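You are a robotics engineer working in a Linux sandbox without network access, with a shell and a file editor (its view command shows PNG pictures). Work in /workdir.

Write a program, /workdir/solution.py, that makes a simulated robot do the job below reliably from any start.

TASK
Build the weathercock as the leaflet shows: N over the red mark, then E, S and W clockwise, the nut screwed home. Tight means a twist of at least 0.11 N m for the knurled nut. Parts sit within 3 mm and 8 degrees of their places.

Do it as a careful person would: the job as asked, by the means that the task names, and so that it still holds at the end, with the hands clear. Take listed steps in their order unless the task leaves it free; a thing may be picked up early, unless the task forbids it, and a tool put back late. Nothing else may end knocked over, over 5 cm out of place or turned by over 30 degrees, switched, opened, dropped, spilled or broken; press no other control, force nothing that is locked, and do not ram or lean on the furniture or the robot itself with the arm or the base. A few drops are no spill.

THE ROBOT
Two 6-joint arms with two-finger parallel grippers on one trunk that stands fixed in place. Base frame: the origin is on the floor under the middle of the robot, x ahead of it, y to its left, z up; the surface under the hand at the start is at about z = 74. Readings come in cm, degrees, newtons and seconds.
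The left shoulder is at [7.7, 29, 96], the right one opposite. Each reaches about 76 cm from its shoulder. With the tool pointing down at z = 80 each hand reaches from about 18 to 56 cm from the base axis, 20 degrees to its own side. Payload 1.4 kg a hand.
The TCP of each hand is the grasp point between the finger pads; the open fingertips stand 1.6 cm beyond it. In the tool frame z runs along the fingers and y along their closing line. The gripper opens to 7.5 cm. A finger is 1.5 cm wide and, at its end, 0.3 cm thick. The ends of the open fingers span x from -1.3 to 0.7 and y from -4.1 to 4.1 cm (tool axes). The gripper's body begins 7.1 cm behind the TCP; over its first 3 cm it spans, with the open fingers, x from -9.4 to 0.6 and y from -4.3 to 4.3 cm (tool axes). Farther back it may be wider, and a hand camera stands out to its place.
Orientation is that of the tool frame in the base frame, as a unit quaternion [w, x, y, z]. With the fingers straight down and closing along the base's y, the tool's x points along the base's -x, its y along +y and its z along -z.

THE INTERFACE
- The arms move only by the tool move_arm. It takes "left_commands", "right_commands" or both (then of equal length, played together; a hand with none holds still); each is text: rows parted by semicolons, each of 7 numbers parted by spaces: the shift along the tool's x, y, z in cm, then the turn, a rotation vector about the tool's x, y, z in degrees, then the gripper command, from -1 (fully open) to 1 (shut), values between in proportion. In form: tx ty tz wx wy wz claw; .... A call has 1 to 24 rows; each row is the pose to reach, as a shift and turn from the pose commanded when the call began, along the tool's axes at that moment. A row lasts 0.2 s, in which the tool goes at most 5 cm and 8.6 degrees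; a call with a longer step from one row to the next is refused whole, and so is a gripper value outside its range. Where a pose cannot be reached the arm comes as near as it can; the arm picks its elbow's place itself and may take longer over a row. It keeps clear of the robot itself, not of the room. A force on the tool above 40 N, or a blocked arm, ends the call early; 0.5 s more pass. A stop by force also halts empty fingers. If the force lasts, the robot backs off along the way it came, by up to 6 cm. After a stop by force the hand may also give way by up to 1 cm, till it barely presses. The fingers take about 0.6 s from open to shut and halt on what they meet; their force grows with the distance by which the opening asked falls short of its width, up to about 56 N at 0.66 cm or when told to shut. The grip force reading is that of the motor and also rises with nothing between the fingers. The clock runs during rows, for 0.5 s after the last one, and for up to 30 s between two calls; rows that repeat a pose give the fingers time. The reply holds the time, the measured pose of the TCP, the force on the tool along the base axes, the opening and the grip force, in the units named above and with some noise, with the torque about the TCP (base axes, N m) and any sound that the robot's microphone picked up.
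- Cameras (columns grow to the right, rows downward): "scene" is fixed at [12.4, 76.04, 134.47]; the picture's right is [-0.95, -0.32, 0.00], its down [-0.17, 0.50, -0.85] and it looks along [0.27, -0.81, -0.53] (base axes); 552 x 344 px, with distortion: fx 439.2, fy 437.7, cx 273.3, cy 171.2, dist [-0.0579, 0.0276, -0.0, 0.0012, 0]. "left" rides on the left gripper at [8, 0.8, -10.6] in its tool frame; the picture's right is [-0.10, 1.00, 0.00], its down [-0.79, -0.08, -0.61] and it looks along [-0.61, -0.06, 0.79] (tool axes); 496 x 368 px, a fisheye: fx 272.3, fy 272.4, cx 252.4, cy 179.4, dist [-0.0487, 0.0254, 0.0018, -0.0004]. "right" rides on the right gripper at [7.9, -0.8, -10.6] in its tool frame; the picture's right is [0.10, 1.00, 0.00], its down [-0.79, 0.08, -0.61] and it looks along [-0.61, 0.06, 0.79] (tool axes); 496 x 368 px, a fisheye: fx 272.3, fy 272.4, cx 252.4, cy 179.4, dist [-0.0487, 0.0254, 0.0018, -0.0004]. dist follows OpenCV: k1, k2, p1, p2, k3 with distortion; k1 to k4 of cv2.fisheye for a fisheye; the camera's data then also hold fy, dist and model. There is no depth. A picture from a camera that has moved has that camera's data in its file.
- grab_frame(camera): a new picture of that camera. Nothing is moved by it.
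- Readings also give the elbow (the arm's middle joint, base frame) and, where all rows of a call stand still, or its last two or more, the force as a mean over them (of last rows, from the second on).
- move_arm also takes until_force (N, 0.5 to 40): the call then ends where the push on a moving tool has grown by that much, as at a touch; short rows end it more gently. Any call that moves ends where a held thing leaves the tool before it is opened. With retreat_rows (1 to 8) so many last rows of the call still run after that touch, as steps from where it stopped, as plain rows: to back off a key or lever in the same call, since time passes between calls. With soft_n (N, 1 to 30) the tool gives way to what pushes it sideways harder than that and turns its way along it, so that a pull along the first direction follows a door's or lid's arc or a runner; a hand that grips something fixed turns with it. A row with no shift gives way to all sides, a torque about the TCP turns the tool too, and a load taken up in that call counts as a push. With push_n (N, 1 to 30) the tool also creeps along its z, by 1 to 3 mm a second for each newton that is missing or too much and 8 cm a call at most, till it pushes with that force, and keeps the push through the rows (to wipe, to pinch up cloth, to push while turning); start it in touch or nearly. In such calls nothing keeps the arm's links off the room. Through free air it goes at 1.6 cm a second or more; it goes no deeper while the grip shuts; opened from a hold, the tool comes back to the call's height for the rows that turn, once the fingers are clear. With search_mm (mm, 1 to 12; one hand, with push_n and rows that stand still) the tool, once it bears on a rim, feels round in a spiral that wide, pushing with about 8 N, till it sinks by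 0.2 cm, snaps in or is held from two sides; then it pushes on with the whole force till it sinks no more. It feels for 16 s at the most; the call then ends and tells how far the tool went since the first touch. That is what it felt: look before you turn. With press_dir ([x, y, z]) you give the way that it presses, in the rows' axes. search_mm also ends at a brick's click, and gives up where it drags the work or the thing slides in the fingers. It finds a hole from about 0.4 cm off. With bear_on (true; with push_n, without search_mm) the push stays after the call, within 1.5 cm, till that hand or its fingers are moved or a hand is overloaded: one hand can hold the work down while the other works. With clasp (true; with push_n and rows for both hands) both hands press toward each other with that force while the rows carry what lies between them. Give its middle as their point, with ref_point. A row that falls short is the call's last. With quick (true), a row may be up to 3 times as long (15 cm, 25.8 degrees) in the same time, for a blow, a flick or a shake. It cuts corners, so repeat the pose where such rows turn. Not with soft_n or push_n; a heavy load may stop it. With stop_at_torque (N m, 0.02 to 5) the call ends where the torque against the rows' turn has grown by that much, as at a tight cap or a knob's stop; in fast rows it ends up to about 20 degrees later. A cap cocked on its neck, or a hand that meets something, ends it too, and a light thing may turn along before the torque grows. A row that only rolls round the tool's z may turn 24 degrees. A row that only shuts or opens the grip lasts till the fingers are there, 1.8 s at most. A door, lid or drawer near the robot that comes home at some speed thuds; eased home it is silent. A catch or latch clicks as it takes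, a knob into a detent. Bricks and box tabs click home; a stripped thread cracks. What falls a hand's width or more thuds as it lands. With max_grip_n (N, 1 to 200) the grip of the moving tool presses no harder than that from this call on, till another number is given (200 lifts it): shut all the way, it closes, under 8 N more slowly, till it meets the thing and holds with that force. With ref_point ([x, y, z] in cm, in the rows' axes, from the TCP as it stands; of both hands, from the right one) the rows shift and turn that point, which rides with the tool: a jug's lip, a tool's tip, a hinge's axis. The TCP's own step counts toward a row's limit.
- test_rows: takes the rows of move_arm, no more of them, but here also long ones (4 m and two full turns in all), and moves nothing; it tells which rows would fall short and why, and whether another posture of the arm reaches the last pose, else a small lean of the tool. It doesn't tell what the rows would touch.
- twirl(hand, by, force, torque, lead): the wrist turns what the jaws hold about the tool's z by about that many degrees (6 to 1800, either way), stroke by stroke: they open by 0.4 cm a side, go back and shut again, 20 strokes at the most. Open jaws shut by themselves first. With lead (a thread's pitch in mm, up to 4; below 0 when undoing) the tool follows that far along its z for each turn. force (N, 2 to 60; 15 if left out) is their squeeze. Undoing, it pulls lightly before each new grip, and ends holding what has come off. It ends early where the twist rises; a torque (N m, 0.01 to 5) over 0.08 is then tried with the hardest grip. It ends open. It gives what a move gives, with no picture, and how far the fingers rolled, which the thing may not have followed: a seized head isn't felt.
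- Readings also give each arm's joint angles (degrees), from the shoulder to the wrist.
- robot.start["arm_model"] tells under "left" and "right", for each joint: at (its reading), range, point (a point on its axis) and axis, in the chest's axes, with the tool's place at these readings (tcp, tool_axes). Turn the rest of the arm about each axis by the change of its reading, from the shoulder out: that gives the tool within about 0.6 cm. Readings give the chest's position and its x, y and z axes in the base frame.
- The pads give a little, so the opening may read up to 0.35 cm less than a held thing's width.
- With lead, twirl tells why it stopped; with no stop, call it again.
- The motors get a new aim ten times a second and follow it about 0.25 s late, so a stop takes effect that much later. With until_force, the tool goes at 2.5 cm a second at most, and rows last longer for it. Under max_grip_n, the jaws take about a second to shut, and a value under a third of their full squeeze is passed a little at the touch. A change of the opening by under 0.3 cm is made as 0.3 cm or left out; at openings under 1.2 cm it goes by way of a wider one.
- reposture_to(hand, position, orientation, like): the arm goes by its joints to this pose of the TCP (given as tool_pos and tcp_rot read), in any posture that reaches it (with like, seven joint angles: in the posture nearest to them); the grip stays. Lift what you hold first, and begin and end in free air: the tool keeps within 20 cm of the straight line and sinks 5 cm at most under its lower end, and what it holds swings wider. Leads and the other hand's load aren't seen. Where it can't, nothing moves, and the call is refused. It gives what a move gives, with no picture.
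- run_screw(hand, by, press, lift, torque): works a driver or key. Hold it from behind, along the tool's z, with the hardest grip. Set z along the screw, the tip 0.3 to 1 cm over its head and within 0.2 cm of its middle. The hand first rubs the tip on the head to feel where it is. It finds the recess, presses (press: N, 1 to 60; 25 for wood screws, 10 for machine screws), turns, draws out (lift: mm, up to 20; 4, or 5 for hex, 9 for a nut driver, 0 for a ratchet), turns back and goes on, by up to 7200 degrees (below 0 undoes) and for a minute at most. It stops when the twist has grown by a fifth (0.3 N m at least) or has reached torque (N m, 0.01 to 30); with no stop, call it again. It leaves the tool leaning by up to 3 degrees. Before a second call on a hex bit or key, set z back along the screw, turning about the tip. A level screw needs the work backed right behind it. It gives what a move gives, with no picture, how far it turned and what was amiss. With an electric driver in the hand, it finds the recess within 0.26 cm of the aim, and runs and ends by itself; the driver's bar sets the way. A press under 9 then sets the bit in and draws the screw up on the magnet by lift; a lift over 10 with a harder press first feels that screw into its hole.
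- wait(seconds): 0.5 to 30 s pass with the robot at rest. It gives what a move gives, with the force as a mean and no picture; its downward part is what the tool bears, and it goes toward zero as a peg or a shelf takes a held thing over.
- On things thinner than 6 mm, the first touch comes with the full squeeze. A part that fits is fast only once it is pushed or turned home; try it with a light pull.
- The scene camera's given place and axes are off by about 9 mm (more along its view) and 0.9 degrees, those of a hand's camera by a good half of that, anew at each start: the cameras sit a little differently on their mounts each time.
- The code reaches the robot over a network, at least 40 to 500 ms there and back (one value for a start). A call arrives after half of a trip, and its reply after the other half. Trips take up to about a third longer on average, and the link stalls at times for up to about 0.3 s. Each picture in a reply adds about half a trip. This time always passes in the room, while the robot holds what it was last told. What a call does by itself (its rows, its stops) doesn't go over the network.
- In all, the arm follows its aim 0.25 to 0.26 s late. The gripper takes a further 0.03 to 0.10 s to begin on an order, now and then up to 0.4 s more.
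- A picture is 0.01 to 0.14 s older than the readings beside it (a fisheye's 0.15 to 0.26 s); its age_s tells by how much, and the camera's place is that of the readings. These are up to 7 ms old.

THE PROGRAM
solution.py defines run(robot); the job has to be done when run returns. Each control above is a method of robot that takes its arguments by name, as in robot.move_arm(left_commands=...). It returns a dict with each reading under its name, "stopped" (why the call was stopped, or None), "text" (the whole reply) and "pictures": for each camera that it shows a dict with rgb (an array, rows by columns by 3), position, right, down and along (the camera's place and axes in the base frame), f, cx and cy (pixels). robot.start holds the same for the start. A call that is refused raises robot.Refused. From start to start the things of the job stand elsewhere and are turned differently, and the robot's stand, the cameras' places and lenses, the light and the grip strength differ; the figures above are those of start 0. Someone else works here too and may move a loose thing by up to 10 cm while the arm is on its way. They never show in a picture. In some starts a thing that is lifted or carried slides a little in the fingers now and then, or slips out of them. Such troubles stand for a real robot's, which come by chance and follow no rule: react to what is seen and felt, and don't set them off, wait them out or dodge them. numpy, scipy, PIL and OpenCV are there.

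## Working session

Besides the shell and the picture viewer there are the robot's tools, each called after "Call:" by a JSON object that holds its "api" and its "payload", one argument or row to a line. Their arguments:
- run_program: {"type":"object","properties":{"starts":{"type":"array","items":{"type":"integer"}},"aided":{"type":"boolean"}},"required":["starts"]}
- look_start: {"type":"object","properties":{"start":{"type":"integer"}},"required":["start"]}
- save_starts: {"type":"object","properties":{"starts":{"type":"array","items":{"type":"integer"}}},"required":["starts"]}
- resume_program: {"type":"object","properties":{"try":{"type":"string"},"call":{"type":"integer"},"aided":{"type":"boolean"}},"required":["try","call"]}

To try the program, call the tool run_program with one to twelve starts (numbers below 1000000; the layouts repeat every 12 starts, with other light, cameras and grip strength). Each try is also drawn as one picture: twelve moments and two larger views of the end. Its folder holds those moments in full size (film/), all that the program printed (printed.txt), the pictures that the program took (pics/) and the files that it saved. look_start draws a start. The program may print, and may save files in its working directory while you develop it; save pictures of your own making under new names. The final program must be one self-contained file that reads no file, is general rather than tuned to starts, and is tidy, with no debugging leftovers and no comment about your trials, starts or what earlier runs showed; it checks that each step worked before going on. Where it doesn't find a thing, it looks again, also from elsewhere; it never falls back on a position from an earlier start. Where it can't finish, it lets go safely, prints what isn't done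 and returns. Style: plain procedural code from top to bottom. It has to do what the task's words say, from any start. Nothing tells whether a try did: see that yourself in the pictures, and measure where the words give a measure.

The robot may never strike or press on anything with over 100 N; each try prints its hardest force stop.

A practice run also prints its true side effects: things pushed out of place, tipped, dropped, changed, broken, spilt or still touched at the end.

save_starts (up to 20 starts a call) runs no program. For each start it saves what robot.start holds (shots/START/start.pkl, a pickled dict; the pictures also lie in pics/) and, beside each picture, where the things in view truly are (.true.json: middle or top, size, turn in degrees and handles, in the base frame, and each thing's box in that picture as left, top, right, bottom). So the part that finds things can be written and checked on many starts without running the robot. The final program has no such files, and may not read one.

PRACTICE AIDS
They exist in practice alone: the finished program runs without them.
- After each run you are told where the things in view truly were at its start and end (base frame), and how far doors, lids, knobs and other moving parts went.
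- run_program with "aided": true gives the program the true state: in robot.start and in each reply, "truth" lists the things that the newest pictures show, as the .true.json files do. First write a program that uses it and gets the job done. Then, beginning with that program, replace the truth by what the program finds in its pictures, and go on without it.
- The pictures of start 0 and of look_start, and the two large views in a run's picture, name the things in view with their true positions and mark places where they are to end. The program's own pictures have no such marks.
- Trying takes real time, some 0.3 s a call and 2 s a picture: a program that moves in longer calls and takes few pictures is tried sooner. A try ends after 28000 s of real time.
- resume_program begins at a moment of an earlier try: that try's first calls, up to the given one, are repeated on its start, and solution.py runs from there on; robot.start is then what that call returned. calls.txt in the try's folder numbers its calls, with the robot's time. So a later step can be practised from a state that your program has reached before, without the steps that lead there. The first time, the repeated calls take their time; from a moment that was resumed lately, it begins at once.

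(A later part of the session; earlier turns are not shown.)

```bash
cd /workdir && ls -la && wc -l src/*.py && cat build.sh && cat src/a_geometry.py src/b_motion.py
```

```text
total 125220
drwxr-xr-x  9 agent agent      4096 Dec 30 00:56 .
drwxr-xr-x 22 root  root       4096 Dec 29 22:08 ..
drwxr-xr-x  2 agent agent      4096 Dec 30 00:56 __pycache__
-rw-r--r--  1 agent agent      3585 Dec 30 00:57 a.txt
-rw-r--r--  1 agent agent 127823448 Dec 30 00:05 all0.pkl
-rw-r--r--  1 agent agent      3481 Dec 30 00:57 b.txt
-rwxr-xr-x  1 agent agent       271 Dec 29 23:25 build.sh
-rw-r--r--  1 agent agent       311 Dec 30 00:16 d_cal.py
-rw-r--r--  1 agent agent      3109 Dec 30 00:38 dbg.py
-rw-r--r--  1 agent agent      2856 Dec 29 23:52 design.py
-rw-r--r--  1 agent agent      1338 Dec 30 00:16 dev_base.py
-rw-r--r--  1 agent agent      2375 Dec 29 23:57 dev_cal.py
-rw-r--r--  1 agent agent      1301 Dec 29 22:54 e2.py
-rw-r--r--  1 agent agent      1617 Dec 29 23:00 e3.py
-rw-r--r--  1 agent agent      1043 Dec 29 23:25 e4.py
-rw-r--r--  1 agent agent      1237 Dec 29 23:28 e5.py
-rw-r--r--  1 agent agent      2587 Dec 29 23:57 e6.py
-rw-r--r--  1 agent agent      2387 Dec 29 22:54 explore_lib.py
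-rw-r--r--  1 agent agent     45802 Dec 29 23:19 fit3.pkl
-rw-r--r--  1 agent agent      1051 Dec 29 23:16 fitk.py
-rw-r--r--  1 agent agent      1800 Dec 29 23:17 fitk2.py
-rw-r--r--  1 agent agent      2044 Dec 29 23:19 fitk3.py
-rw-r--r--  1 agent agent      2398 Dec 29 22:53 kin.py
-rw-r--r--  1 agent agent      1617 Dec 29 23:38 layouts.py
-rw-r--r--  1 agent agent     73537 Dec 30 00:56 lib.py
-rwxr-xr-x  1 agent agent       141 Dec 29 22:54 mk.sh
-rw-r--r--  1 agent agent      1024 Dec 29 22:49 mont.py
drwxr-xr-x  2 agent agent      4096 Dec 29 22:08 pics
-rw-r--r--  1 agent agent       511 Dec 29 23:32 plot.py
-rw-r--r--  1 agent agent      2296 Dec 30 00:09 poses0.pkl
-rw-r--r--  1 agent agent      2389 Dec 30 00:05 rect.py
drwxr-xr-x 23 agent agent      4096 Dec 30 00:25 runs
-rw-r--r--  1 agent agent      1851 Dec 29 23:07 sfm.py
-rw-r--r--  1 agent agent      4286 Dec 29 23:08 sfm2.py
-rw-r--r--  1 agent agent       949 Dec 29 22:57 sheet.py
drwxr-xr-x 14 agent agent      4096 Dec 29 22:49 shots
-rw-r--r--  1 agent agent     73537 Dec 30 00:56 solution.py
drwxr-xr-x  2 agent agent      4096 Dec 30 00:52 src
drwxr-xr-x  3 agent agent      4096 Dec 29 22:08 start0
-rw-r--r--  1 agent agent      1278 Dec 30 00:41 t1.py
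-rw-r--r--  1 agent agent       949 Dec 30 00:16 t2.py
-rw-r--r--  1 agent agent      2425 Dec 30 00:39 t3.py
-rw-r--r--  1 agent agent      1062 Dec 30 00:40 t4.py
-rw-r--r--  1 agent agent       974 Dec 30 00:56 t5.py
-rw-r--r--  1 agent agent      1137 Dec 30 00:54 t6.py
-rw-r--r--  1 agent agent      1872 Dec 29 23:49 t_cal.py
-rw-r--r--  1 agent agent      1046 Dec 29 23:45 t_cal2.py
-rw-r--r--  1 agent agent      1465 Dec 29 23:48 t_cal3.py
-rw-r--r--  1 agent agent       686 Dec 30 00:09 t_fit.py
-rw-r--r--  1 agent agent       304 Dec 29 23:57 t_sheet.py
-rw-r--r--  1 agent agent      2009 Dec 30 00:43 tune.py
drwxr-xr-x  2 agent agent      4096 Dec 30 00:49 v
  190 src/a_geometry.py
  133 src/b_motion.py
   71 src/c_camera.py
  166 src/d_shapes.py
  191 src/f_fitting.py
  115 src/g_paths.py
  209 src/h_calibration.py
  177 src/i_finding.py
  202 src/j_planning.py
 1454 total
#!/bin/bash
# ./build.sh            -> final program;  ./build.sh tail.py -> program with a dev tail
cd /workdir
if [ -z "$1" ]; then cat src/*.py > solution.py; else cat src/*.py dev_base.py "$@" > solution.py; fi
cat src/*.py > lib.py
python3 -m py_compile solution.py
"""Builds the weathercock with two arms that calibrate themselves from their hand cameras.

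Lengths are in cm and angles in degrees. A pose is a 4 x 4 matrix in the base frame.
"""
import itertools
import math

import cv2
import numpy as np
from scipy import sparse
from scipy.spatial import ConvexHull
from scipy.spatial.transform import Rotation

TABLE = 74.0
HANDS = ("left", "right")
SIDE = {"left": 1, "right": -1}
OTHER = {"left": "right", "right": "left"}


class Failed(Exception):
    """A step did not work; the text says which and why."""


# ---------------------------------------------------------------- poses

def shift(x=0.0, y=0.0, z=0.0):
    pose = np.eye(4)
    pose[:3, 3] = x, y, z
    return pose


def turn(axis, angle):
    """A turn about the axis "x", "y" or "z"."""
    i, j = {"x": (1, 2), "y": (2, 0), "z": (0, 1)}[axis]
    c, s = math.cos(math.radians(angle)), math.sin(math.radians(angle))
    pose = np.eye(4)
    pose[i, i], pose[i, j], pose[j, i], pose[j, j] = c, -s, s, c
    return pose


def twist(step):
    """The pose of a shift (three numbers) and a rotation vector (three more)."""
    pose = shift(*step[:3])
    pose[:3, :3] = cv2.Rodrigues(np.radians(np.array(step[3:], float)))[0]
    return pose


def untwist(pose):
    return np.r_[pose[:3, 3], Rotation.from_matrix(pose[:3, :3]).as_rotvec(degrees=True)]


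def inverse(pose):
    return np.linalg.inv(pose)


def carry(pose, points):
    return np.asarray(points, float) @ pose[:3, :3].T + pose[:3, 3]


def about(point, move):
    """The move, given in base axes, made about a point."""
    return shift(*point) @ move @ shift(*-np.asarray(point, float))


def length(vectors):
    return np.linalg.norm(vectors, axis=-1)


def unit(vectors):
    return vectors / (length(vectors)[..., None] + 1e-12)


def wrap(angle, period=360.0):
    return (angle + period / 2) % period - period / 2


def heading(vector):
    return math.degrees(math.atan2(vector[1], vector[0]))


def angle_between(a, b):
    return math.degrees(math.acos(np.clip(unit(np.asarray(a, float)) @ unit(np.asarray(b, float)), -1, 1)))


def gap_between(a, b):
    """How far two poses are apart: distance and angle."""
    step = untwist(inverse(a) @ b)
    return length(step[:3]), length(step[3:])


def tool_pose(point, azimuth, tilt, roll=0.0):
    """The tool at a point, its fingers leaning by tilt from straight down toward the azimuth."""
    return shift(*point) @ turn("z", azimuth) @ turn("y", 180 - tilt) @ turn("z", roll)


# ---------------------------------------------------------------- the arms' kinematics

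LOW = np.array([-148.0, -88, 2, -88, 2, -118])
HIGH = np.array([173.0, 118, 175, 88, 178, 118])
UPPER_ARM, FOREARM = 26.4, math.hypot(6, 24.5)
STRAIGHT = math.degrees(math.atan2(6, 24.5))
WRIST_TO_TOOL = shift(4.4, 0, 16.63)
LINK_MASS = np.array([1.4, 1.0, 0.45, 0.4, 0.7])
FLEX = np.array([0, 0.03, 0.07, 0.35, 0.75, 0])
SLACK = np.array([0, 0, 0, 0.12, 0, 0])
arms = {hand: {"stand": np.eye(4), "offset": np.zeros(6), "flex": FLEX.copy(), "slack": SLACK.copy(),
               "load": 0.0} for hand in HANDS}


def chain(hand, q):
    """The frames of the six joints and of the tool."""
    s = SIDE[hand]
    frames = [shift(6, 30 * s, 96) @ turn("z", -s * q[0])]
    frames.append(frames[-1] @ shift(2, 0, 0) @ turn("y", q[1]))
    frames.append(frames[-1] @ shift(0, 0, UPPER_ARM) @ turn("y", q[2]))
    frames.append(frames[-1] @ shift(-6, 0, 24.5) @ turn("y", q[3]))
    frames.append(frames[-1] @ shift(0, 0, 7.4) @ turn("x", -s * (q[4] - 90)))
    frames.append(frames[-1] @ turn("z", -s * q[5]))
    frames.append(frames[-1] @ WRIST_TO_TOOL)
    return np.array(frames)


def joint_axes(hand, frames):
    s = SIDE[hand]
    return frames[np.arange(6), :3, [2, 1, 1, 1, 0, 2]] * np.array([-s, 1, 1, 1, -s, -s])[:, None]


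def jacobian(hand, frames, point):
    """Shift of a point on the hand (rows 0 to 2) and its turn (rows 3 to 5) for a degree of each joint."""
    axes = joint_axes(hand, frames)
    return np.vstack([np.radians(np.cross(axes, point - frames[:6, :3, 3])).T, axes.T])


def joints_of(hand, poses):
    """The joint angles that give a tool pose or an array of them; beyond the reach the elbow is stretched."""
    s = SIDE[hand]
    x, y, z = np.moveaxis(poses[..., :3, :] @ np.r_[-WRIST_TO_TOOL[:3, 3], 1] - (6, 30 * s, 96), -1, 0)
    swing = np.arctan2(y, x)
    axes = np.moveaxis((poses[..., 0, :3] + 1j * poses[..., 1, :3]) * np.exp(-1j * swing)[..., None], -1, 0)
    pitch = np.arctan2(axes[2].real, poses[..., 2, 2])
    pitch = pitch + 2 * math.pi * (pitch < -0.5)
    out, up = np.hypot(x, y) - 2 - 7.4 * np.sin(pitch), z - 7.4 * np.cos(pitch)
    bend = np.arccos(np.clip((out ** 2 + up ** 2 - UPPER_ARM ** 2 - FOREARM ** 2) / (2 * UPPER_ARM * FOREARM), -1, 1))
    shoulder = np.arctan2(out, up) - np.arctan2(FOREARM * np.sin(bend), UPPER_ARM + FOREARM * np.cos(bend))
    elbow = bend + math.radians(STRAIGHT)
    yaw = math.pi / 2 + s * np.arcsin(np.clip(axes[2].imag, -1, 1))
    roll = -s * np.arctan2(axes[0].imag, axes[1].imag)
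    return np.degrees(np.stack([-s * swing, shoulder, elbow, pitch - shoulder - elbow, yaw, roll], -1))


def weight_torque(hand, q):
    """The torque of the arm's weight on each joint, in N m."""
    frames = chain(hand, q)
    at = frames[:, :3, 3]
    middles = np.array([(at[1] + at[2]) / 2, (at[2] + at[3]) / 2, (at[3] + at[4]) / 2, at[4],
                        carry(frames[5], [0.5, 0, 7]), at[6]])
    mass = np.triu(np.ones((6, 6)), -1) * np.r_[LINK_MASS, arms[hand]["load"]]
    lever = mass @ middles - mass.sum(1)[:, None] * at[:6]
    axes = joint_axes(hand, frames)
    return 0.0981 * (lever[:, 0] * axes[:, 1] - lever[:, 1] * axes[:, 0])


def sag(hand, q):
    """How far the links hang past the motors under their weight."""
    torque = weight_torque(hand, q)
    return arms[hand]["flex"] * torque + arms[hand]["slack"] * np.tanh(torque / 0.03)


def true_chain(hand, q, play=0.0):
    """The frames of the links where they truly are, at the readings q."""
    return arms[hand]["stand"] @ chain(hand, q + arms[hand]["offset"] + sag(hand, q) + play)


def rough_readings(hand, poses):
    """The joint readings for true tool poses, leaving out the sag."""
    return joints_of(hand, inverse(arms[hand]["stand"]) @ poses) - arms[hand]["offset"]


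def readings_for(hand, pose):
    """The joint readings at which the tool truly has the pose."""
    q = rough_readings(hand, pose)
    return q - sag(hand, q) - arms[hand]["stance"]["play"]


def joint_room(hand, q):
    """Degrees left to the nearest joint's end, to the stretched elbow or to the wrist's dead point."""
    stretch = q[..., 2] + min(0, arms[hand]["offset"][2]) - STRAIGHT - 4
    return np.minimum(np.minimum(q - LOW, HIGH - q).min(-1), np.minimum(stretch / 2, 80 - abs(q[..., 4] - 90)))


# ---------------------------------------------------------------- moving

FRICTION = np.array([0.42, 0.70, 0.45, 0.33, 0.48, 0.42])
BACKLASH = 0.16
WIDEST = 7.5
link = {}


def take_stance(hand, play):
    """Notes how the arm stands now; pictures share that note till the arm moves again."""
    arm = arms[hand]
    arm["stance"] = {"q": arm["q"], "gap": arm["gap"], "play": play, "frames": true_chain(hand, arm["q"], play)}


def read(reply, hand):
    """Takes an arm's readings out of a reply; the tool's position refines the rounded joint angles.

    The first joint has backlash: the arm's swing follows its motor only once that is taken up.
    """
    arm = arms[hand]
    q = np.array(reply[hand + "_joint angles"], float)[[0, 1, 3, 4, 5, 6]]
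    frames = chain(hand, q)
    moves = jacobian(hand, frames, frames[6, :3, 3])[:3]
    miss = np.array(reply[hand + "_tool_pos"]) - frames[6, :3, 3]
    q += moves.T @ np.linalg.solve(moves @ moves.T + 0.01 * np.eye(3), miss)
    arm["motor"] = q.copy()
    q[0] = np.clip(arm.get("swing", q[0]), q[0] - BACKLASH, q[0] + BACKLASH)
    arm.update(q=q, swing=q[0], gap=reply[hand + "_finger_gap"], reply=reply)
    take_stance(hand, arm["stance"]["play"] if "stance" in arm else np.zeros(6))


def connect(robot):
    link["robot"] = robot
    for hand, arm in arms.items():
        read(robot.start, hand)
        arm.update(aim=arm["q"].copy(), way=np.zeros(6), bias=np.zeros(6), opening=WIDEST, adrift=False)


def tool(hand):
    """Where the tool truly is."""
    return arms[hand]["stance"]["frames"][6]


def send(hand, aims, **options):
    """Plays a list of joint aims as rows; false if the robot ended the move early."""
    arm = arms[hand]
    poses = [chain(hand, arm["aim"])[6]]
    steps = []
    for before, after in zip([arm["aim"]] + aims, aims):
        distance, angle = gap_between(poses[-1], chain(hand, after)[6])
        count = max(1, math.ceil(max(distance / 4.2, angle / 7.5)))
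        for k in range(1, count + 1):
            steps.append(before + (after - before) * k / count)
            poses.append(chain(hand, steps[-1])[6])
    claw = 1 - 2 * arm["opening"] / WIDEST
    for first in range(0, len(steps), 24):
        rows = [np.r_[untwist(inverse(poses[first]) @ pose), claw] for pose in poses[first + 1:first + 25]]
        text = "; ".join(" ".join("%.4f" % value for value in row) for row in rows)
        reply = link["robot"].move_arm(**{hand + "_commands": text}, **options)
        read(reply, hand)
        arm["aim"] = steps[first + len(rows) - 1]
        if reply["stopped"] or any("out of reach" in key for key in reply):
            arm.update(aim=arm["motor"].copy(), way=np.zeros(6), adrift=True)
            return False
    return True


def follow(hand, path, **options):
    """Runs through joint readings, each joint's aim leading by its friction in the way that it goes."""
    arm = arms[hand]
    here, way, aims = arm["q"].copy(), arm["way"].copy(), []
    for q in path:
        moving = abs(q - here) > 0.025
        way = np.where(moving, np.sign(q - here), way)
        if not aims and (way != arm["way"]).any():
            aims.append(here + arm["bias"] + 0.8 * FRICTION * way)
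        if moving[0] and way[0] * (here[0] - arm["swing"]) < 0:
            arm["swing"] = here[0]
        here = np.where(moving, q, here)
        aims.append(q + arm["bias"] + FRICTION * way)
    aims = [np.clip(aim, LOW + 0.3, HIGH - 0.3) for aim in aims]
    for aim in aims:
        aim[2] = max(aim[2], STRAIGHT + 3)
    arm["way"] = way
    return send(hand, aims + aims[-1:], **options)


def learn_bias(hand):
    """In free air, what the joints lag beyond their friction is a bias of the motors."""
    arm = arms[hand]
    arm["bias"] = np.clip(arm["aim"] - arm["q"] - FRICTION * arm["way"], -4, 4)


def eased(count):
    """Shares of a move that starts and ends gently."""
    return (1 - np.cos(math.pi * np.arange(1, count + 1) / count)) / 2


def between(start, end, share):
    return start @ twist(untwist(inverse(start) @ end) * share)


def glide(hand, pose, speed=6.0, **options):
    """Moves the tool to a pose in a straight line, at about so many cm a second."""
    distance, angle = gap_between(tool(hand), pose)
    count = 1 + math.ceil(5 * max(distance, angle / 4) / speed)
    return follow(hand, [readings_for(hand, between(tool(hand), pose, share)) for share in eased(count)], **options)


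def grip(hand, opening, force=200):
    """Opens or shuts the fingers, pressing with so many newtons at most; gives their gap."""
    arm = arms[hand]
    arm["opening"] = opening
    send(hand, [arm["aim"]] * 3, max_grip_n=force)
    return arm["gap"]


def settle(hand, q, within=0.06, tries=6):
    """Creeps up on the joint readings q in free air."""
    arm = arms[hand]
    for _ in range(tries):
        distance, angle = gap_between(chain(hand, q)[6], chain(hand, arm["q"])[6])
        if distance < within and angle < 5 * within:
            break
        miss = q - arm["q"]
        way = np.where(abs(miss) > (0.03, 0.03, 0.05, 0.08, 0.08, 0.15), np.sign(miss), arm["way"])
        aim = arm["aim"] + miss * (way == np.sign(miss)) + 0.7 * FRICTION * (way - arm["way"])
        arm["way"] = way
        if not send(hand, [np.clip(aim, LOW + 0.3, HIGH - 0.3)] * 2):
            break
    learn_bias(hand)
```

```bash
cd /workdir && cat src/c_camera.py src/d_shapes.py
```

```text
# ---------------------------------------------------------------- the hand cameras

def learn_cameras(start):
    """Takes each hand camera's lens and its stated place on the gripper from the first pictures."""
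    for hand, arm in arms.items():
        picture = start["pictures"][hand]
        camera, given = shift(*picture["position"]), shift(*start[hand + "_tool_pos"])
        camera[:3, :3] = Rotation.from_matrix(np.c_[picture["right"], picture["down"], picture["along"]]).as_matrix()
        given[:3, :3] = Rotation.from_quat(np.roll(start[hand + "_tcp_rot"], -1)).as_matrix()
        arm["mount"] = inverse(given) @ camera
        arm["lens"] = {"focus": np.array([picture["f"], picture["fy"]]), "size": picture["rgb"].shape[1::-1],
                       "middle": np.array([picture["cx"], picture["cy"]]), "bend": np.array(picture["dist"])}


def bent(lens, angle):
    k, square = lens["bend"].tolist(), angle * angle
    return 1 + square * (k[0] + square * (k[1] + square * (k[2] + square * k[3])))


def to_pixels(lens, points):
    """Where points, given in the camera's frame, show in its picture."""
    out = np.hypot(points[..., 0], points[..., 1]) + 1e-9
    angle = np.arctan2(out, points[..., 2])
    return lens["middle"] + lens["focus"] * points[..., :2] * (angle * bent(lens, angle) / out)[..., None]


def to_rays(lens, pixels):
    flat = (np.asarray(pixels, float) - lens["middle"]) / lens["focus"]
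    out = length(flat) + 1e-9
    angle = out
    for _ in range(6):
        angle = out / bent(lens, angle)
    return np.concatenate([flat * (np.sin(angle) / out)[..., None], np.cos(angle)[..., None]], -1)


def project(view, points):
    return to_pixels(view["lens"], carry(inverse(view["camera"]), points))


def cast(view, pixels, height=TABLE):
    """Where the rays through pixels meet a level plane."""
    rays = to_rays(view["lens"], pixels) @ view["camera"][:3, :3].T
    eye = view["camera"][:3, 3]
    return eye + rays * ((height - eye[2]) / np.minimum(rays[..., 2], -1e-3))[..., None]


def sample(image, pixels):
    """The image's values at an array of pixels, which has two leading axes."""
    return cv2.remap(image, np.ascontiguousarray(pixels, np.float32), None, cv2.INTER_LINEAR)


def place_view(view):
    """Works out the arms' links and the view's camera from the readings, with the play that the joints had."""
    for hand, stance in view["stances"].items():
        stance["frames"] = true_chain(hand, stance["q"], stance["play"])
    view["camera"] = view["stances"][view["hand"]]["frames"][6] @ arms[view["hand"]]["mount"]


def stances_now():
    return {hand: arm["stance"] for hand, arm in arms.items()}


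def look(hand):
    """A new view from the hand's camera."""
    rgb = link["robot"].grab_frame(camera=hand)["pictures"][hand]["rgb"]
    view = {"hand": hand, "rgb": rgb, "image": rgb.astype(np.float32), "lens": arms[hand]["lens"],
            "stances": stances_now()}
    place_view(view)
    return view


# ---------------------------------------------------------------- shapes, each a set of convex pieces

def block(xs, ys, zs):
    return np.array(list(itertools.product(xs, ys, zs)), float)


def lathe(*profile, sides=24):
    """Corners of a body turned about z; the profile is pairs of radius and height."""
    angles = (np.arange(sides) + 0.5) * 2 * math.pi / sides
    return np.array([(r * math.cos(a), r * math.sin(a), z) for r, z in profile for a in angles])


def square(*profile):
    """Corners of a body with a square section; the profile is pairs of width and height."""
    return lathe(*[(width / math.sqrt(2), z) for width, z in profile], sides=4)


def plate(thickness, *outline):
    """Corners of an upright plate with an outline in x and z."""
    return np.array([(x, y, z) for x, z in outline for y in (-thickness / 2, thickness / 2)])


def ball(radius, height):
    most = math.asin(height / 2 / radius)
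    return lathe(*[(radius * math.cos(a), height / 2 + radius * math.sin(a)) for a in np.linspace(-most, most, 9)],
                 sides=20)


def strokes(width, *lines):
    """The plates of a letter at the end of a compass arm."""
    plates = []
    for line in lines:
        for a, b in zip(np.array(line[:-1], float), np.array(line[1:], float)):
            along = unit(b - a) * width / 2
            across, a, b = along[::-1] * (1, -1), a + LETTER_MIDDLE - 0.6 * along, b + LETTER_MIDDLE + 0.6 * along
            plates.append(plate(ROD_WIDTH, a + across, a - across, b + across, b - across))
    return plates


def convex(corners):
    """The planes of a convex hull, and its edges with the normals of the faces that meet there."""
    hull = ConvexHull(corners)
    faces, edges = hull.equations, []
    for face, (triangle, neighbours) in enumerate(zip(hull.simplices, hull.neighbors)):
        for k, other in enumerate(neighbours):
            if other > face and faces[face, :3] @ faces[other, :3] < 0.9999:
                edges.append(np.r_[corners[np.delete(triangle, k)], faces[[face, other], :3]])
    return faces[np.unique(faces.round(4), axis=0, return_index=True)[1]], np.array(edges)


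def make_shape(**pieces):
    """A shape from lists of convex pieces, one list for each material."""
    corners = [piece for group in pieces.values() for piece in group]
    planes, edges = zip(*map(convex, corners))
    every = np.vstack(corners)
    middle = (every.min(0) + every.max(0)) / 2
    return {"pieces": corners, "corners": every, "middle": middle, "radius": length(every - middle).max(),
            "material": np.array([material for material, group in pieces.items() for _ in group]),
            "planes": np.vstack(planes), "first": np.cumsum([0] + [len(group) for group in planes[:-1]]),
            "edges": np.vstack(edges), "edge piece": np.repeat(np.arange(len(edges)), [len(group) for group in edges])}


def bore(width, *heights, sides=16):
    """The dark mouths of a hole along z."""
    radius = width / 2 * (math.sqrt(2) if sides == 4 else 1)
    return [lathe((radius, z - 0.02), (radius, z + 0.02), sides=sides) for z in heights]


def outside(shape, points):
    """About how far points, in the shape's frame, lie outside it."""
    beyond = shape["planes"][:, :3] @ points.T + shape["planes"][:, 3:]
    return np.maximum.reduceat(beyond, shape["first"]).min(0)


def skin(shape):
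    """Points spread over the shape's surface."""
    if "skin" not in shape:
        step, points = np.clip(shape["radius"] / 20, 0.3, 1.0), []
        for piece in shape["pieces"]:
            for a, b, c in piece[ConvexHull(piece).simplices]:
                count = math.ceil(1.5 * max(length(a - b), length(b - c), length(c - a)) / step)
                u, v = np.array(np.triu_indices(count + 1))[:, :, None] / count
                points.append(a * u + b * (v - u) + c * (1 - v))
        points = np.vstack(points)
        shape["skin"] = points[np.unique((points / step).round(), axis=0, return_index=True)[1]]
    return shape["skin"]


ROD_WIDTH, LETTER_MIDDLE, SOCKET_OUT = 0.5, np.array([6.6, 0.8]), 3.1
LETTERS = {"N": [[(-1.1, -1.5), (-1.1, 1.5), (1.1, -1.5), (1.1, 1.5)]],
           "E": [[(1.1, 1.5), (-1.1, 1.5), (-1.1, -1.5), (1.1, -1.5)], [(-1.1, 0), (0.6, 0)]],
           "S": [[(1.1, 1.05), (0.5, 1.5), (-0.5, 1.5), (-1.1, 1.05), (-1.1, 0.45), (-0.5, 0), (0.5, 0), (1.1, -0.45),
                  (1.1, -1.05), (0.5, -1.5), (-0.5, -1.5), (-1.1, -1.05)]],
           "W": [[(-1.3, 1.5), (-0.6, -1.5), (0, 0.6), (0.6, -1.5), (1.3, 1.5)]]}
SHAPES = {
    "foot": make_shape(
        black=[lathe((7.5, 0), (7.5, 1.0), sides=40), lathe((2.3, 1.0), (1.6, 2.0))],
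        steel=[square((1.1, 2.0), (1.1, 9.0), (0.6, 9.6)), lathe((0.35, 9.5), (0.35, 17.2), sides=12),
               lathe((0.3, 17.2), (0.3, 19.3), (0.03, 19.6), sides=12)],
        red=[np.array([(x, y, z) for x, y in ((-7.3, 0), (-5.8, 1.2), (-5.8, -1.2)) for z in (0.7, 1.03)])]),
    "large ball": make_shape(copper=[ball(2.6, 4.6)], hole=bore(1.7, 0, 4.6)),
    "hub": make_shape(
        gold=[lathe((4.3, 0), (4.3, 1.6), sides=32), lathe((1.3, 1.6), (1.3, 3.0))],
        hole=bore(1.16, 0, 3.0, sides=4) + [carry(turn("z", a) @ shift(SOCKET_OUT), bore(1.06, 1.6, sides=4)[0])
                                           for a in (0, 90, 180, 270)]),
    "small ball": make_shape(copper=[ball(1.8, 3.2)], hole=bore(0.8, 0, 3.2)),
    "ring": make_shape(white=[lathe((1.2, 0), (1.2, 0.8))], hole=bore(0.8, 0, 0.8)),
    "arrow": make_shape(
        black=[lathe((1.2, 0), (1.2, 2.4))] + [block((s * 1.15, s * 7.3), (-0.3, 0.3), (0.9, 1.5)) for s in (-1, 1)],
        gold=[plate(0.5, (6.6, 0), (6.6, 2.4), (10.2, 1.2))]
        + [plate(0.5, (-5.2, 1.2), (-6.0, z), (-10.2, z), (-9.4, 1.2)) for z in (0, 2.4)],
        hole=bore(0.8, 0, 2.4)),
    "nut": make_shape(gold=[lathe((1.4, 0), (1.4, 1.2))], hole=bore(0.7, 0, 1.2)),
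    "cockerel": make_shape(
        copper=[lathe((1.6, 0), (1.6, 2.0), (0.6, 2.6)), plate(0.8, (-0.5, 2.4), (0.5, 2.4), (1.0, 3.7), (-1.0, 3.7)),
                plate(0.8, (-1.0, 3.65), (1.0, 3.6), (2.0, 4.05), (2.75, 4.7), (3.0, 5.5), (3.1, 6.8), (0.4, 6.85),
                      (-1.2, 6.6), (-3.0, 4.9)),
                plate(0.8, (1.3, 6.8), (3.1, 6.8), (3.7, 7.6), (3.7, 8.8), (2.9, 9.4), (2.1, 8.5)),
                plate(0.8, (2.1, 8.5), (3.4, 9.0), (3.2, 10.0), (2.4, 10.25), (1.8, 9.7)),
                plate(0.8, (-1.0, 6.6), (-1.55, 7.9), (-2.4, 8.8), (-3.4, 9.0), (-4.4, 8.5), (-5.2, 7.4), (-5.65, 5.8),
                      (-3.5, 4.2), (-2.9, 4.9))],
        hole=bore(0.7, 0)),
    "rack": make_shape(wood=[block((-10, 10), (-3.3, 0.7), (0, 2.4)), block((-10, 10), (2.3, 3.3), (0, 2.9)),
                             block((-10, 10), (0.7, 2.3), (0, 0.6))]),
    "leaflet": make_shape(white=[plate(43, (0, 0.3), (18, 26.6), (18.3, 26.4), (0.4, 0))],
                          stand=[plate(30, (3, 0), (12, 13), (19, 0))]),
    "unknown": make_shape(white=[block((17, 100), (-70, 70), (0, 11)), block((44, 100), (-25, 35), (0, 19.7)),
                                 plate(70, (69, 0), (88, 27), (100, 0))]),
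}
for letter, lines in LETTERS.items():
    SHAPES[letter] = make_shape(
        black=[square((1.6, 0), (1.6, 1.6)), square((0.8, -1.6), (1.0, -1.4), (1.0, 0)),
               block((0.8, 5.5), (-ROD_WIDTH / 2, ROD_WIDTH / 2), (0.55, 1.05))],
        gold=strokes(0.55, *lines))

FINGER = [block((-0.45, 0.62), (0, 0.22), [1.58]), block((-1.8, 0.6), (0, 0.45), [0]),
          block((-4.7, 0.55), (0.1, 1.5), [-3]),
          np.vstack([block([-9.3], (0.2, 2.3), [-5.2]), block((-9.3, 0.5), (0.2, 2.4), (-5.5, -6.9))])]
PALM = [block((-9.7, 0.9), (-4.6, 4.6), (-8.9, -5.9)), block((-9.7, -7), (-3.5, 3.5), (-11.3, -8.6)),
        lathe((3.4, -8.6), (3.4, -20), sides=8) - (4.4, 0, 0), block((-1.5, 8), (-1.2, 1.2), (-13.2, -11.6)),
        carry(shift(8.8, 0, -12.3) @ turn("y", -37.5), block((-1.5, 1.5), (-2.4, 2.4), (-1.5, 1.15)))]
PALM_SHAPE = make_shape(black=PALM)
LINKS = {1: make_shape(black=[lathe((4.2, -3), (4.2, 30), sides=8)]),
         2: make_shape(black=[block((-9.5, 3.5), (-3.5, 3.5), (-3.5, 6)), block((-9.5, -2.5), (-3.5, 3.5), (6, 27.5))]),
         3: make_shape(black=[block((-9, 3.5), (-3.5, 3.5), (-2, 10.9))])}
TRUNK = make_shape(black=[block((-10, 17), (-46.5, 46.5), (81, 87.5)), lathe((5, 87), (5, 150), sides=8) - (5, 0, 0),
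                          block((-12, 10), (-9, 9), (132, 155))])
grippers = {}


def finger_pieces(gap):
    return [(np.vstack(FINGER[k:k + 2]) + (0, gap / 2, 0)) * (1, s, 1) for k in range(3) for s in (-1, 1)]


def fingers_shape(gap):
    return make_shape(black=finger_pieces(gap)[:4])


def gripper(gap):
    """The gripper's shape in the tool's frame."""
    gap = round(max(0.0, gap) * 20) / 20
    if gap not in grippers:
        grippers[gap] = make_shape(black=PALM + finger_pieces(gap))
    return grippers[gap]
```

```bash
cd /workdir && cat src/f_fitting.py src/g_paths.py
```

```text
# ---------------------------------------------------------------- fitting shapes to pictures

JOINT_PLAY = np.array([0.1, 0.05, 0.05, 0.07, 0.07, 0.12])
things = {}


def thing_pose(thing, stances):
    """A thing's pose in the base frame; that of a held thing is kept in its tool's frame."""
    return stances[thing["hand"]]["frames"][6] @ thing["pose"] if thing["hand"] else thing["pose"]


def robot_pieces(stances):
    pieces = []
    for stance in stances.values():
        pieces.append((gripper(stance["gap"]), stance["frames"][6]))
        pieces += [(shape, stance["frames"][k]) for k, shape in LINKS.items()]
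    return pieces


def first_hits(scene, eye, points):
    """For the rays from the eye through points: where they first meet a shape (1 at the point), and its material."""
    nearest, material = np.full(len(points), np.inf), np.full(len(points), "", "U6")
    ways = unit(points - eye)
    for shape, pose in scene:
        middle = carry(pose, shape["middle"]) - eye
        near = np.flatnonzero(length(middle - np.maximum(ways @ middle, 0)[:, None] * ways) < shape["radius"])
        if len(near):
            normals = shape["planes"][:, :3] @ pose[:3, :3].T
            closing = normals @ (points[near] - eye).T + 1e-9
            meet = -(normals @ (eye - pose[:3, 3]) + shape["planes"][:, 3])[:, None] / closing
            enter = np.maximum.reduceat(np.where(closing < 0, meet, -np.inf), shape["first"])
            leave = np.minimum.reduceat(np.where(closing > 0, meet, np.inf), shape["first"])
            enter[(enter > leave) | (enter < 0.02)] = np.inf
            closer = enter.min(0) < nearest[near]
            nearest[near[closer]] = enter.min(0)[closer]
            material[near[closer]] = shape["material"][enter.argmin(0)[closer]]
    return nearest, material


def in_picture(view, pixels, border=8):
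    lens = view["lens"]
    inside = (pixels > border) & (pixels < np.subtract(lens["size"], border + 1))
    return inside.all(-1) & (length(pixels - lens["middle"]) < 1.0 * lens["focus"][0])


def outline(shape, pose, view, scene):
    """Points on the shape's visible outlines (in its frame), the outward ways in the picture, and the materials."""
    eye, edges = carry(inverse(pose), view["camera"][:3, 3]), shape["edges"]
    facing = np.einsum("nkd,nd->nk", edges[:, 2:], eye - edges[:, 0]) > 0
    chosen = np.flatnonzero(facing[:, 0] != facing[:, 1])
    spans = length(np.cross(unit(edges[chosen, 0] - eye), unit(edges[chosen, 1] - eye))) * view["lens"]["focus"][0]
    ends = np.cumsum(spans)
    at = np.arange(1.0, ends[-1], max(2.0, ends[-1] / 400))
    k = np.searchsorted(ends, at)
    a, b, left, right = edges[chosen[k]].transpose(1, 0, 2)
    points = b + (a - b) * ((ends[k] - at) / spans[k])[:, None]
    depth, material = length(points - eye), shape["material"][shape["edge piece"][chosen[k]]]
    out = unit(np.cross(a - eye, b - eye))
    out *= (np.sign((out * (left + right)).sum(1)) * depth / view["lens"]["focus"][0])[:, None]
    pixels, ahead, aside = project(view, carry(pose, [points, points + 0.02 * unit(b - a), points + out]))
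    ways = unit(ahead - pixels)[:, ::-1] * (1, -1)
    ways *= np.sign((ways * (aside - pixels)).sum(1))[:, None]
    reach, met = first_hits(scene, view["camera"][:3, 3], carry(pose, np.vstack([points - 0.5 * out, points + 1.5 * out])))
    (inner, outer), (inner_met, outer_met) = reach.reshape(2, -1), met.reshape(2, -1)
    good = in_picture(view, pixels) & (inner_met == material) & (abs(inner - 1) * depth < 1.0)
    good &= (outer_met != material) & ((1 - outer) * depth < 0.6)
    return points[good], ways[good], material[good]


CONTRAST = {"black": (-0.8, -1.6, -0.8), "hole": (-1.6, -0.8, 0), "gold": (0.8, 1.6, -2.4), "copper": (3.2, -1.8, -1.4),
            "red": (3, -2, -1), "white": (2.4, 1.2, 0), "wood": (3, 0, -3), "steel": (0, 0, 0), "stand": (0, 0, 0)}


def find_edges(view, pixels, ways, material, search):
    """The three likeliest edges across each point of an outline: how far out they lie, and how well they suit."""
    offsets = np.arange(-search - 2, search + 2.1, 0.5)
    lines = pixels[:, None] + offsets[:, None] * ways[:, None]
    along = 0.7 * ways[:, None, ::-1] * (1, -1)
    colour = sum(sample(view["image"], lines + side * along) for side in (-1, 0, 1)) / 3
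    slope = length(colour[:, 2:] - colour[:, :-2])
    before, here, after = slope[:, 2:-4], slope[:, 3:-3], slope[:, 4:-2]
    tint = np.log(colour + 12)
    step = tint[:, 1:-7] - tint[:, 7:-1]
    suits = np.einsum("nkc,nc->nk", step, np.array([CONTRAST[name] for name in material]))
    suits = np.where((material == "steel")[:, None], 2 * length(step), suits)
    suits = np.clip(suits, 0, 1) * here / (here + 0.25 * here.max(1, keepdims=True) + 3) * 1.3
    suits *= (here > before) & (here >= after)
    places = offsets[4:-4] + 0.25 * (before - after) / np.minimum(before + after - 2 * here, -1e-6)
    best = np.argsort(-suits, 1)[:, :3]
    suits = np.take_along_axis(suits, best, 1)
    return np.take_along_axis(places, best, 1) * (suits > 0), suits


def scene_of(view, others):
    """All shapes, with their poses, that may hide something in a view."""
    return robot_pieces(view["stances"]) + [(thing["shape"], thing_pose(thing, view["stances"])) for thing in others]


def trace(view, thing, scene, search):
    """The thing's outline in a view with the edges found near it, or None if none of it shows."""
    pose = thing_pose(thing, view["stances"])
    if carry(inverse(view["camera"]) @ pose, thing["shape"]["middle"])[2] < 0:
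        return None
    points, ways, material = outline(thing["shape"], pose, view, scene)
    if len(points) < 4:
        return None
    pixels = project(view, carry(pose, points))
    places, suits = find_edges(view, pixels, ways, material, search)
    return {"view": view, "thing": thing, "points": points, "ways": ways, "material": material,
            "edges": places + (pixels * ways).sum(1)[:, None], "suits": suits}


def trace_misses(found):
    """How far the found edges lie from the outline, and how the outline moves with a shift of its points."""
    view, ways = found["view"], found["ways"]
    points = carry(thing_pose(found["thing"], view["stances"]), found["points"])
    across = (project(view, points + np.vstack([np.zeros(3), 0.001 * np.eye(3)])[:, None]) * ways).sum(2)
    return found["edges"] - across[0][:, None], points, (across[1:] - across[0]).T / 0.001


def support(traces):
    """The share of outline points that lie on a suiting edge."""
    if not traces:
        return 0.0
    return np.concatenate([(np.exp(-0.5 * (trace_misses(found)[0] / 0.9) ** 2) * np.minimum(1, 2 * found["suits"])).max(1)
                           for found in traces]).mean()


def fit(fitted, views, others=(), searches=(8, 4, 3), play=True):
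    """Moves things, within their spreads, till their outlines lie on the edges in the views.

    A thing's spread holds the shifts and turns that it may make, as columns, in its own frame about its "pivot".
    With play, the arms' joints may give a little in each view too. Each thing is told its "support",
    how many outline points "showed", and the "doubt" (covariance) that is left.
    """
    stances = list({id(stance): stance for view in views for stance in view["stances"].values()}.values()) * play
    column = {id(item): 6 * k for k, item in enumerate(fitted + stances)}
    state = np.concatenate([np.zeros(6 * len(fitted))] + [stance["play"] / JOINT_PLAY for stance in stances])
    starts = [thing["pose"] @ shift(*thing["pivot"]) for thing in fitted]
    others = [thing for thing in others if id(thing) not in column]
    for search in searches:
        scenes = [scene_of(view, fitted + others) for view in views]
        traces = [found for view, scene in zip(views, scenes) for thing in fitted
                  if (found := trace(view, thing, scene, search))]
        for scale in np.geomspace(max(0.8, search / 2), 0.8 if search == searches[-1] else max(0.8, search / 5), 5):
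            normal, pull = np.eye(len(state)), -state
            for found in traces:
                view, thing = found["view"], found["thing"]
                misses, points, slopes = trace_misses(found)
                shares = found["suits"] * np.exp(-0.5 * (misses / scale) ** 2)
                weight = shares.sum(1) / (shares.sum(1) + 0.15)
                miss = (shares * misses).sum(1) / (shares.sum(1) + 1e-9)
                pose = thing_pose(thing, view["stances"])
                moves = np.zeros((len(points), len(state)))
                turns = np.radians(np.cross(points - carry(pose, thing["pivot"]), slopes))
                moves[:, column[id(thing)]:][:, :6] = np.c_[slopes @ pose[:3, :3], turns @ pose[:3, :3]] @ thing["spread"]
                for hand, sign in ((view["hand"], -1), (thing["hand"], 1)):
                    if hand and play:
                        stance = view["stances"][hand]
                        joints = np.c_[slopes, np.radians(np.cross(points, slopes))] @ jacobian(hand, stance["frames"], 0)
                        moves[:, column[id(stance)]:][:, :6] += sign * joints * JOINT_PLAY
                weight /= (1.2 * scale) ** 2 * (1 + len(points) / 150)
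                normal += moves.T * weight @ moves
                pull = pull + moves.T @ (weight * miss)
            state = state + np.linalg.solve(normal, pull)
            for thing, start, values in zip(fitted, starts, state.reshape(-1, 6)):
                thing["pose"] = start @ twist(thing["spread"] @ values) @ shift(*-thing["pivot"])
            for stance, values in zip(stances, state.reshape(-1, 6)[len(fitted):]):
                stance["play"] = values * JOINT_PLAY
            for view in views * play:
                place_view(view)
    doubt = np.linalg.inv(normal)
    for k, thing in enumerate(fitted):
        own = [found for found in traces if found["thing"] is thing]
        thing.update(support=support(own), showed=sum(len(found["points"]) for found in own),
                     doubt=thing["spread"] @ doubt[6 * k:6 * k + 6, 6 * k:6 * k + 6] @ thing["spread"].T)
    return traces


def new_thing(name, pose, hand=None):
    return {"name": name, "shape": SHAPES[name], "pose": pose, "hand": hand, "pivot": SHAPES[name]["middle"],
            "spread": np.zeros((6, 6))}


def loosen(thing, shifts, turns, axes=np.eye(4)):
    """Sets how far a fit may shift and turn the thing, along the given axes of the frame that it is kept in."""
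    back = thing["pose"][:3, :3].T @ axes[:3, :3]
    thing["spread"] = np.kron(np.eye(2), back) * np.r_[np.ones(3) * shifts, np.ones(3) * turns]
    return thing


# ---------------------------------------------------------------- keeping clear

PARKED = np.array([-35.0, -15, 110, 60, 90, 0])
SWEEP = np.radians([65, 70, 52, 28, 22, 14])
MARGIN = 2.5
chance = np.random.default_rng(1)


def held_by(hand):
    return next((thing for thing in things.values() if thing["hand"] == hand), None)


def obstacles_for(hand, but=()):
    """The shapes, with their poses, that an arm has to keep clear of."""
    stances = stances_now()
    loose = [thing for name, thing in things.items() if thing["hand"] != hand and name not in but]
    other = stances[OTHER[hand]]
    return ([(thing["shape"], thing_pose(thing, stances)) for thing in loose] + [(TRUNK, np.eye(4))]
            + [(padded(shape), pose) for shape, pose in robot_pieces({OTHER[hand]: other})])


def padded(shape):
    """A shape that stands for one with a centimetre more all round."""
    return {**shape, "planes": shape["planes"] - (0, 0, 0, 1), "skin": skin(shape), "radius": shape["radius"] + 1}


def separation(movers, obstacles, enough=8.0):
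    """The least distance between two lists of shapes with their poses, as far as it is less than enough."""
    middles = np.array([carry(pose, shape["middle"]) for shape, pose in obstacles])
    radii = np.array([shape["radius"] for shape, _ in obstacles])
    for mover in movers:
        apart = length(middles - carry(mover[1], mover[0]["middle"])) - radii - mover[0]["radius"]
        for k in np.flatnonzero(apart < enough):
            (small, small_pose), (large, large_pose) = sorted([mover, obstacles[k]], key=lambda item: item[0]["radius"])
            pose = inverse(large_pose) @ small_pose
            if outside(large, carry(pose, small["middle"][None]))[0] < enough + small["radius"]:
                enough = min(enough, outside(large, carry(pose, skin(small))).min())
    return enough


def height_of(shape, pose):
    """How far a shape's lowest corner is above the table."""
    return (shape["corners"] @ pose[2, :3]).min() + pose[2, 3] - TABLE


def clearance(hand, q, obstacles, gap=None, load=None, floor=True):
    """How far the arm at readings q, with its load (shape and pose in the tool's frame), is from touching."""
    frames = arms[hand]["stand"] @ chain(hand, q + arms[hand]["offset"])
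    movers = [(gripper(arms[hand]["gap"] if gap is None else gap), frames[6])]
    movers += [(load[0], frames[6] @ load[1])] if load else []
    least = separation(movers, [(LINKS[1], frames[1])], min(height_of(*mover) for mover in movers) if floor else 8.0)
    return separation(movers + [(LINKS[k], frames[k]) for k in (2, 3)], obstacles, min(least, 8.0))


def find_path(hand, goal):
    """Corners of a clear way through the joints to the goal, or None. Near its ends it may pass closer to things."""
    start, obstacles, held = arms[hand]["q"], obstacles_for(hand), held_by(hand)
    load = held and (held["shape"], held["pose"])
    ends = [(q, clearance(hand, q, obstacles, load=load) - 0.2) for q in (start, goal)]

    def free(a, b):
        span, done = abs(b - a) @ SWEEP, 0.0
        while done < span:
            q = a + (b - a) * done / span
            needed = min([MARGIN] + [room + 0.08 * abs(q - end) @ SWEEP for end, room in ends])
            spare = clearance(hand, q, obstacles, load=load) - needed
            if spare < 0:
                return False
            done += 1.5 * spare + 1.5
        return True

    trees = [[[start]], [[goal]]]
    if free(start, goal):
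        return [start, goal]
    for attempt in range(1500):
        own, other = trees[attempt % 2], trees[1 - attempt % 2]
        wish = start + (goal - start) * chance.random() + (chance.normal(size=6) - (0, 0.7, 0, 0, 0, 0)) * (8 + attempt / 15)
        branch = min(own, key=lambda path: abs(path[-1] - wish) @ SWEEP)
        q = branch[-1] + (wish - branch[-1]) * min(1, 25 / (abs(wish - branch[-1]) @ SWEEP))
        if joint_room(hand, q) > 2 and free(q, branch[-1]):
            own.append(branch + [q])
            meeting = min(other, key=lambda path: abs(path[-1] - q) @ SWEEP)
            if free(q, meeting[-1]):
                path = (own[-1] + meeting[::-1])[::1 - 2 * (attempt % 2)]
                corners = [0]
                while corners[-1] < len(path) - 1:
                    first = corners[-1]
                    corners.append(next(k for k in range(len(path) - 1, first, -1)
                                        if k == first + 1 or free(path[first], path[k])))
                return [path[k] for k in corners]
    return None


def travel(hand, goal):
    """Takes the arm to the joint readings by a clear way, sending the other arm off first if it is in the way."""
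    if clearance(hand, goal, obstacles_for(hand)[-4:]) < min(MARGIN, clearance(hand, goal, [(TRUNK, np.eye(4))])):
        park(OTHER[hand])
    corners = find_path(hand, goal)
    if corners is None:
        raise Failed("no clear way for the %s arm" % hand)
    take_stance(hand, np.zeros(6))
    path = []
    for a, b in zip(corners, corners[1:]):
        count = 2 + math.ceil(max(abs(b - a).max() / 5, abs(b - a) @ SWEEP / 6))
        path += [a + (b - a) * share for share in eased(count)]
    if not follow(hand, path):
        raise Failed("the %s arm was stopped on its way" % hand)
    learn_bias(hand)


def park(hand):
    if abs(arms[hand]["q"] - PARKED).max() > 3:
        travel(hand, PARKED)
```

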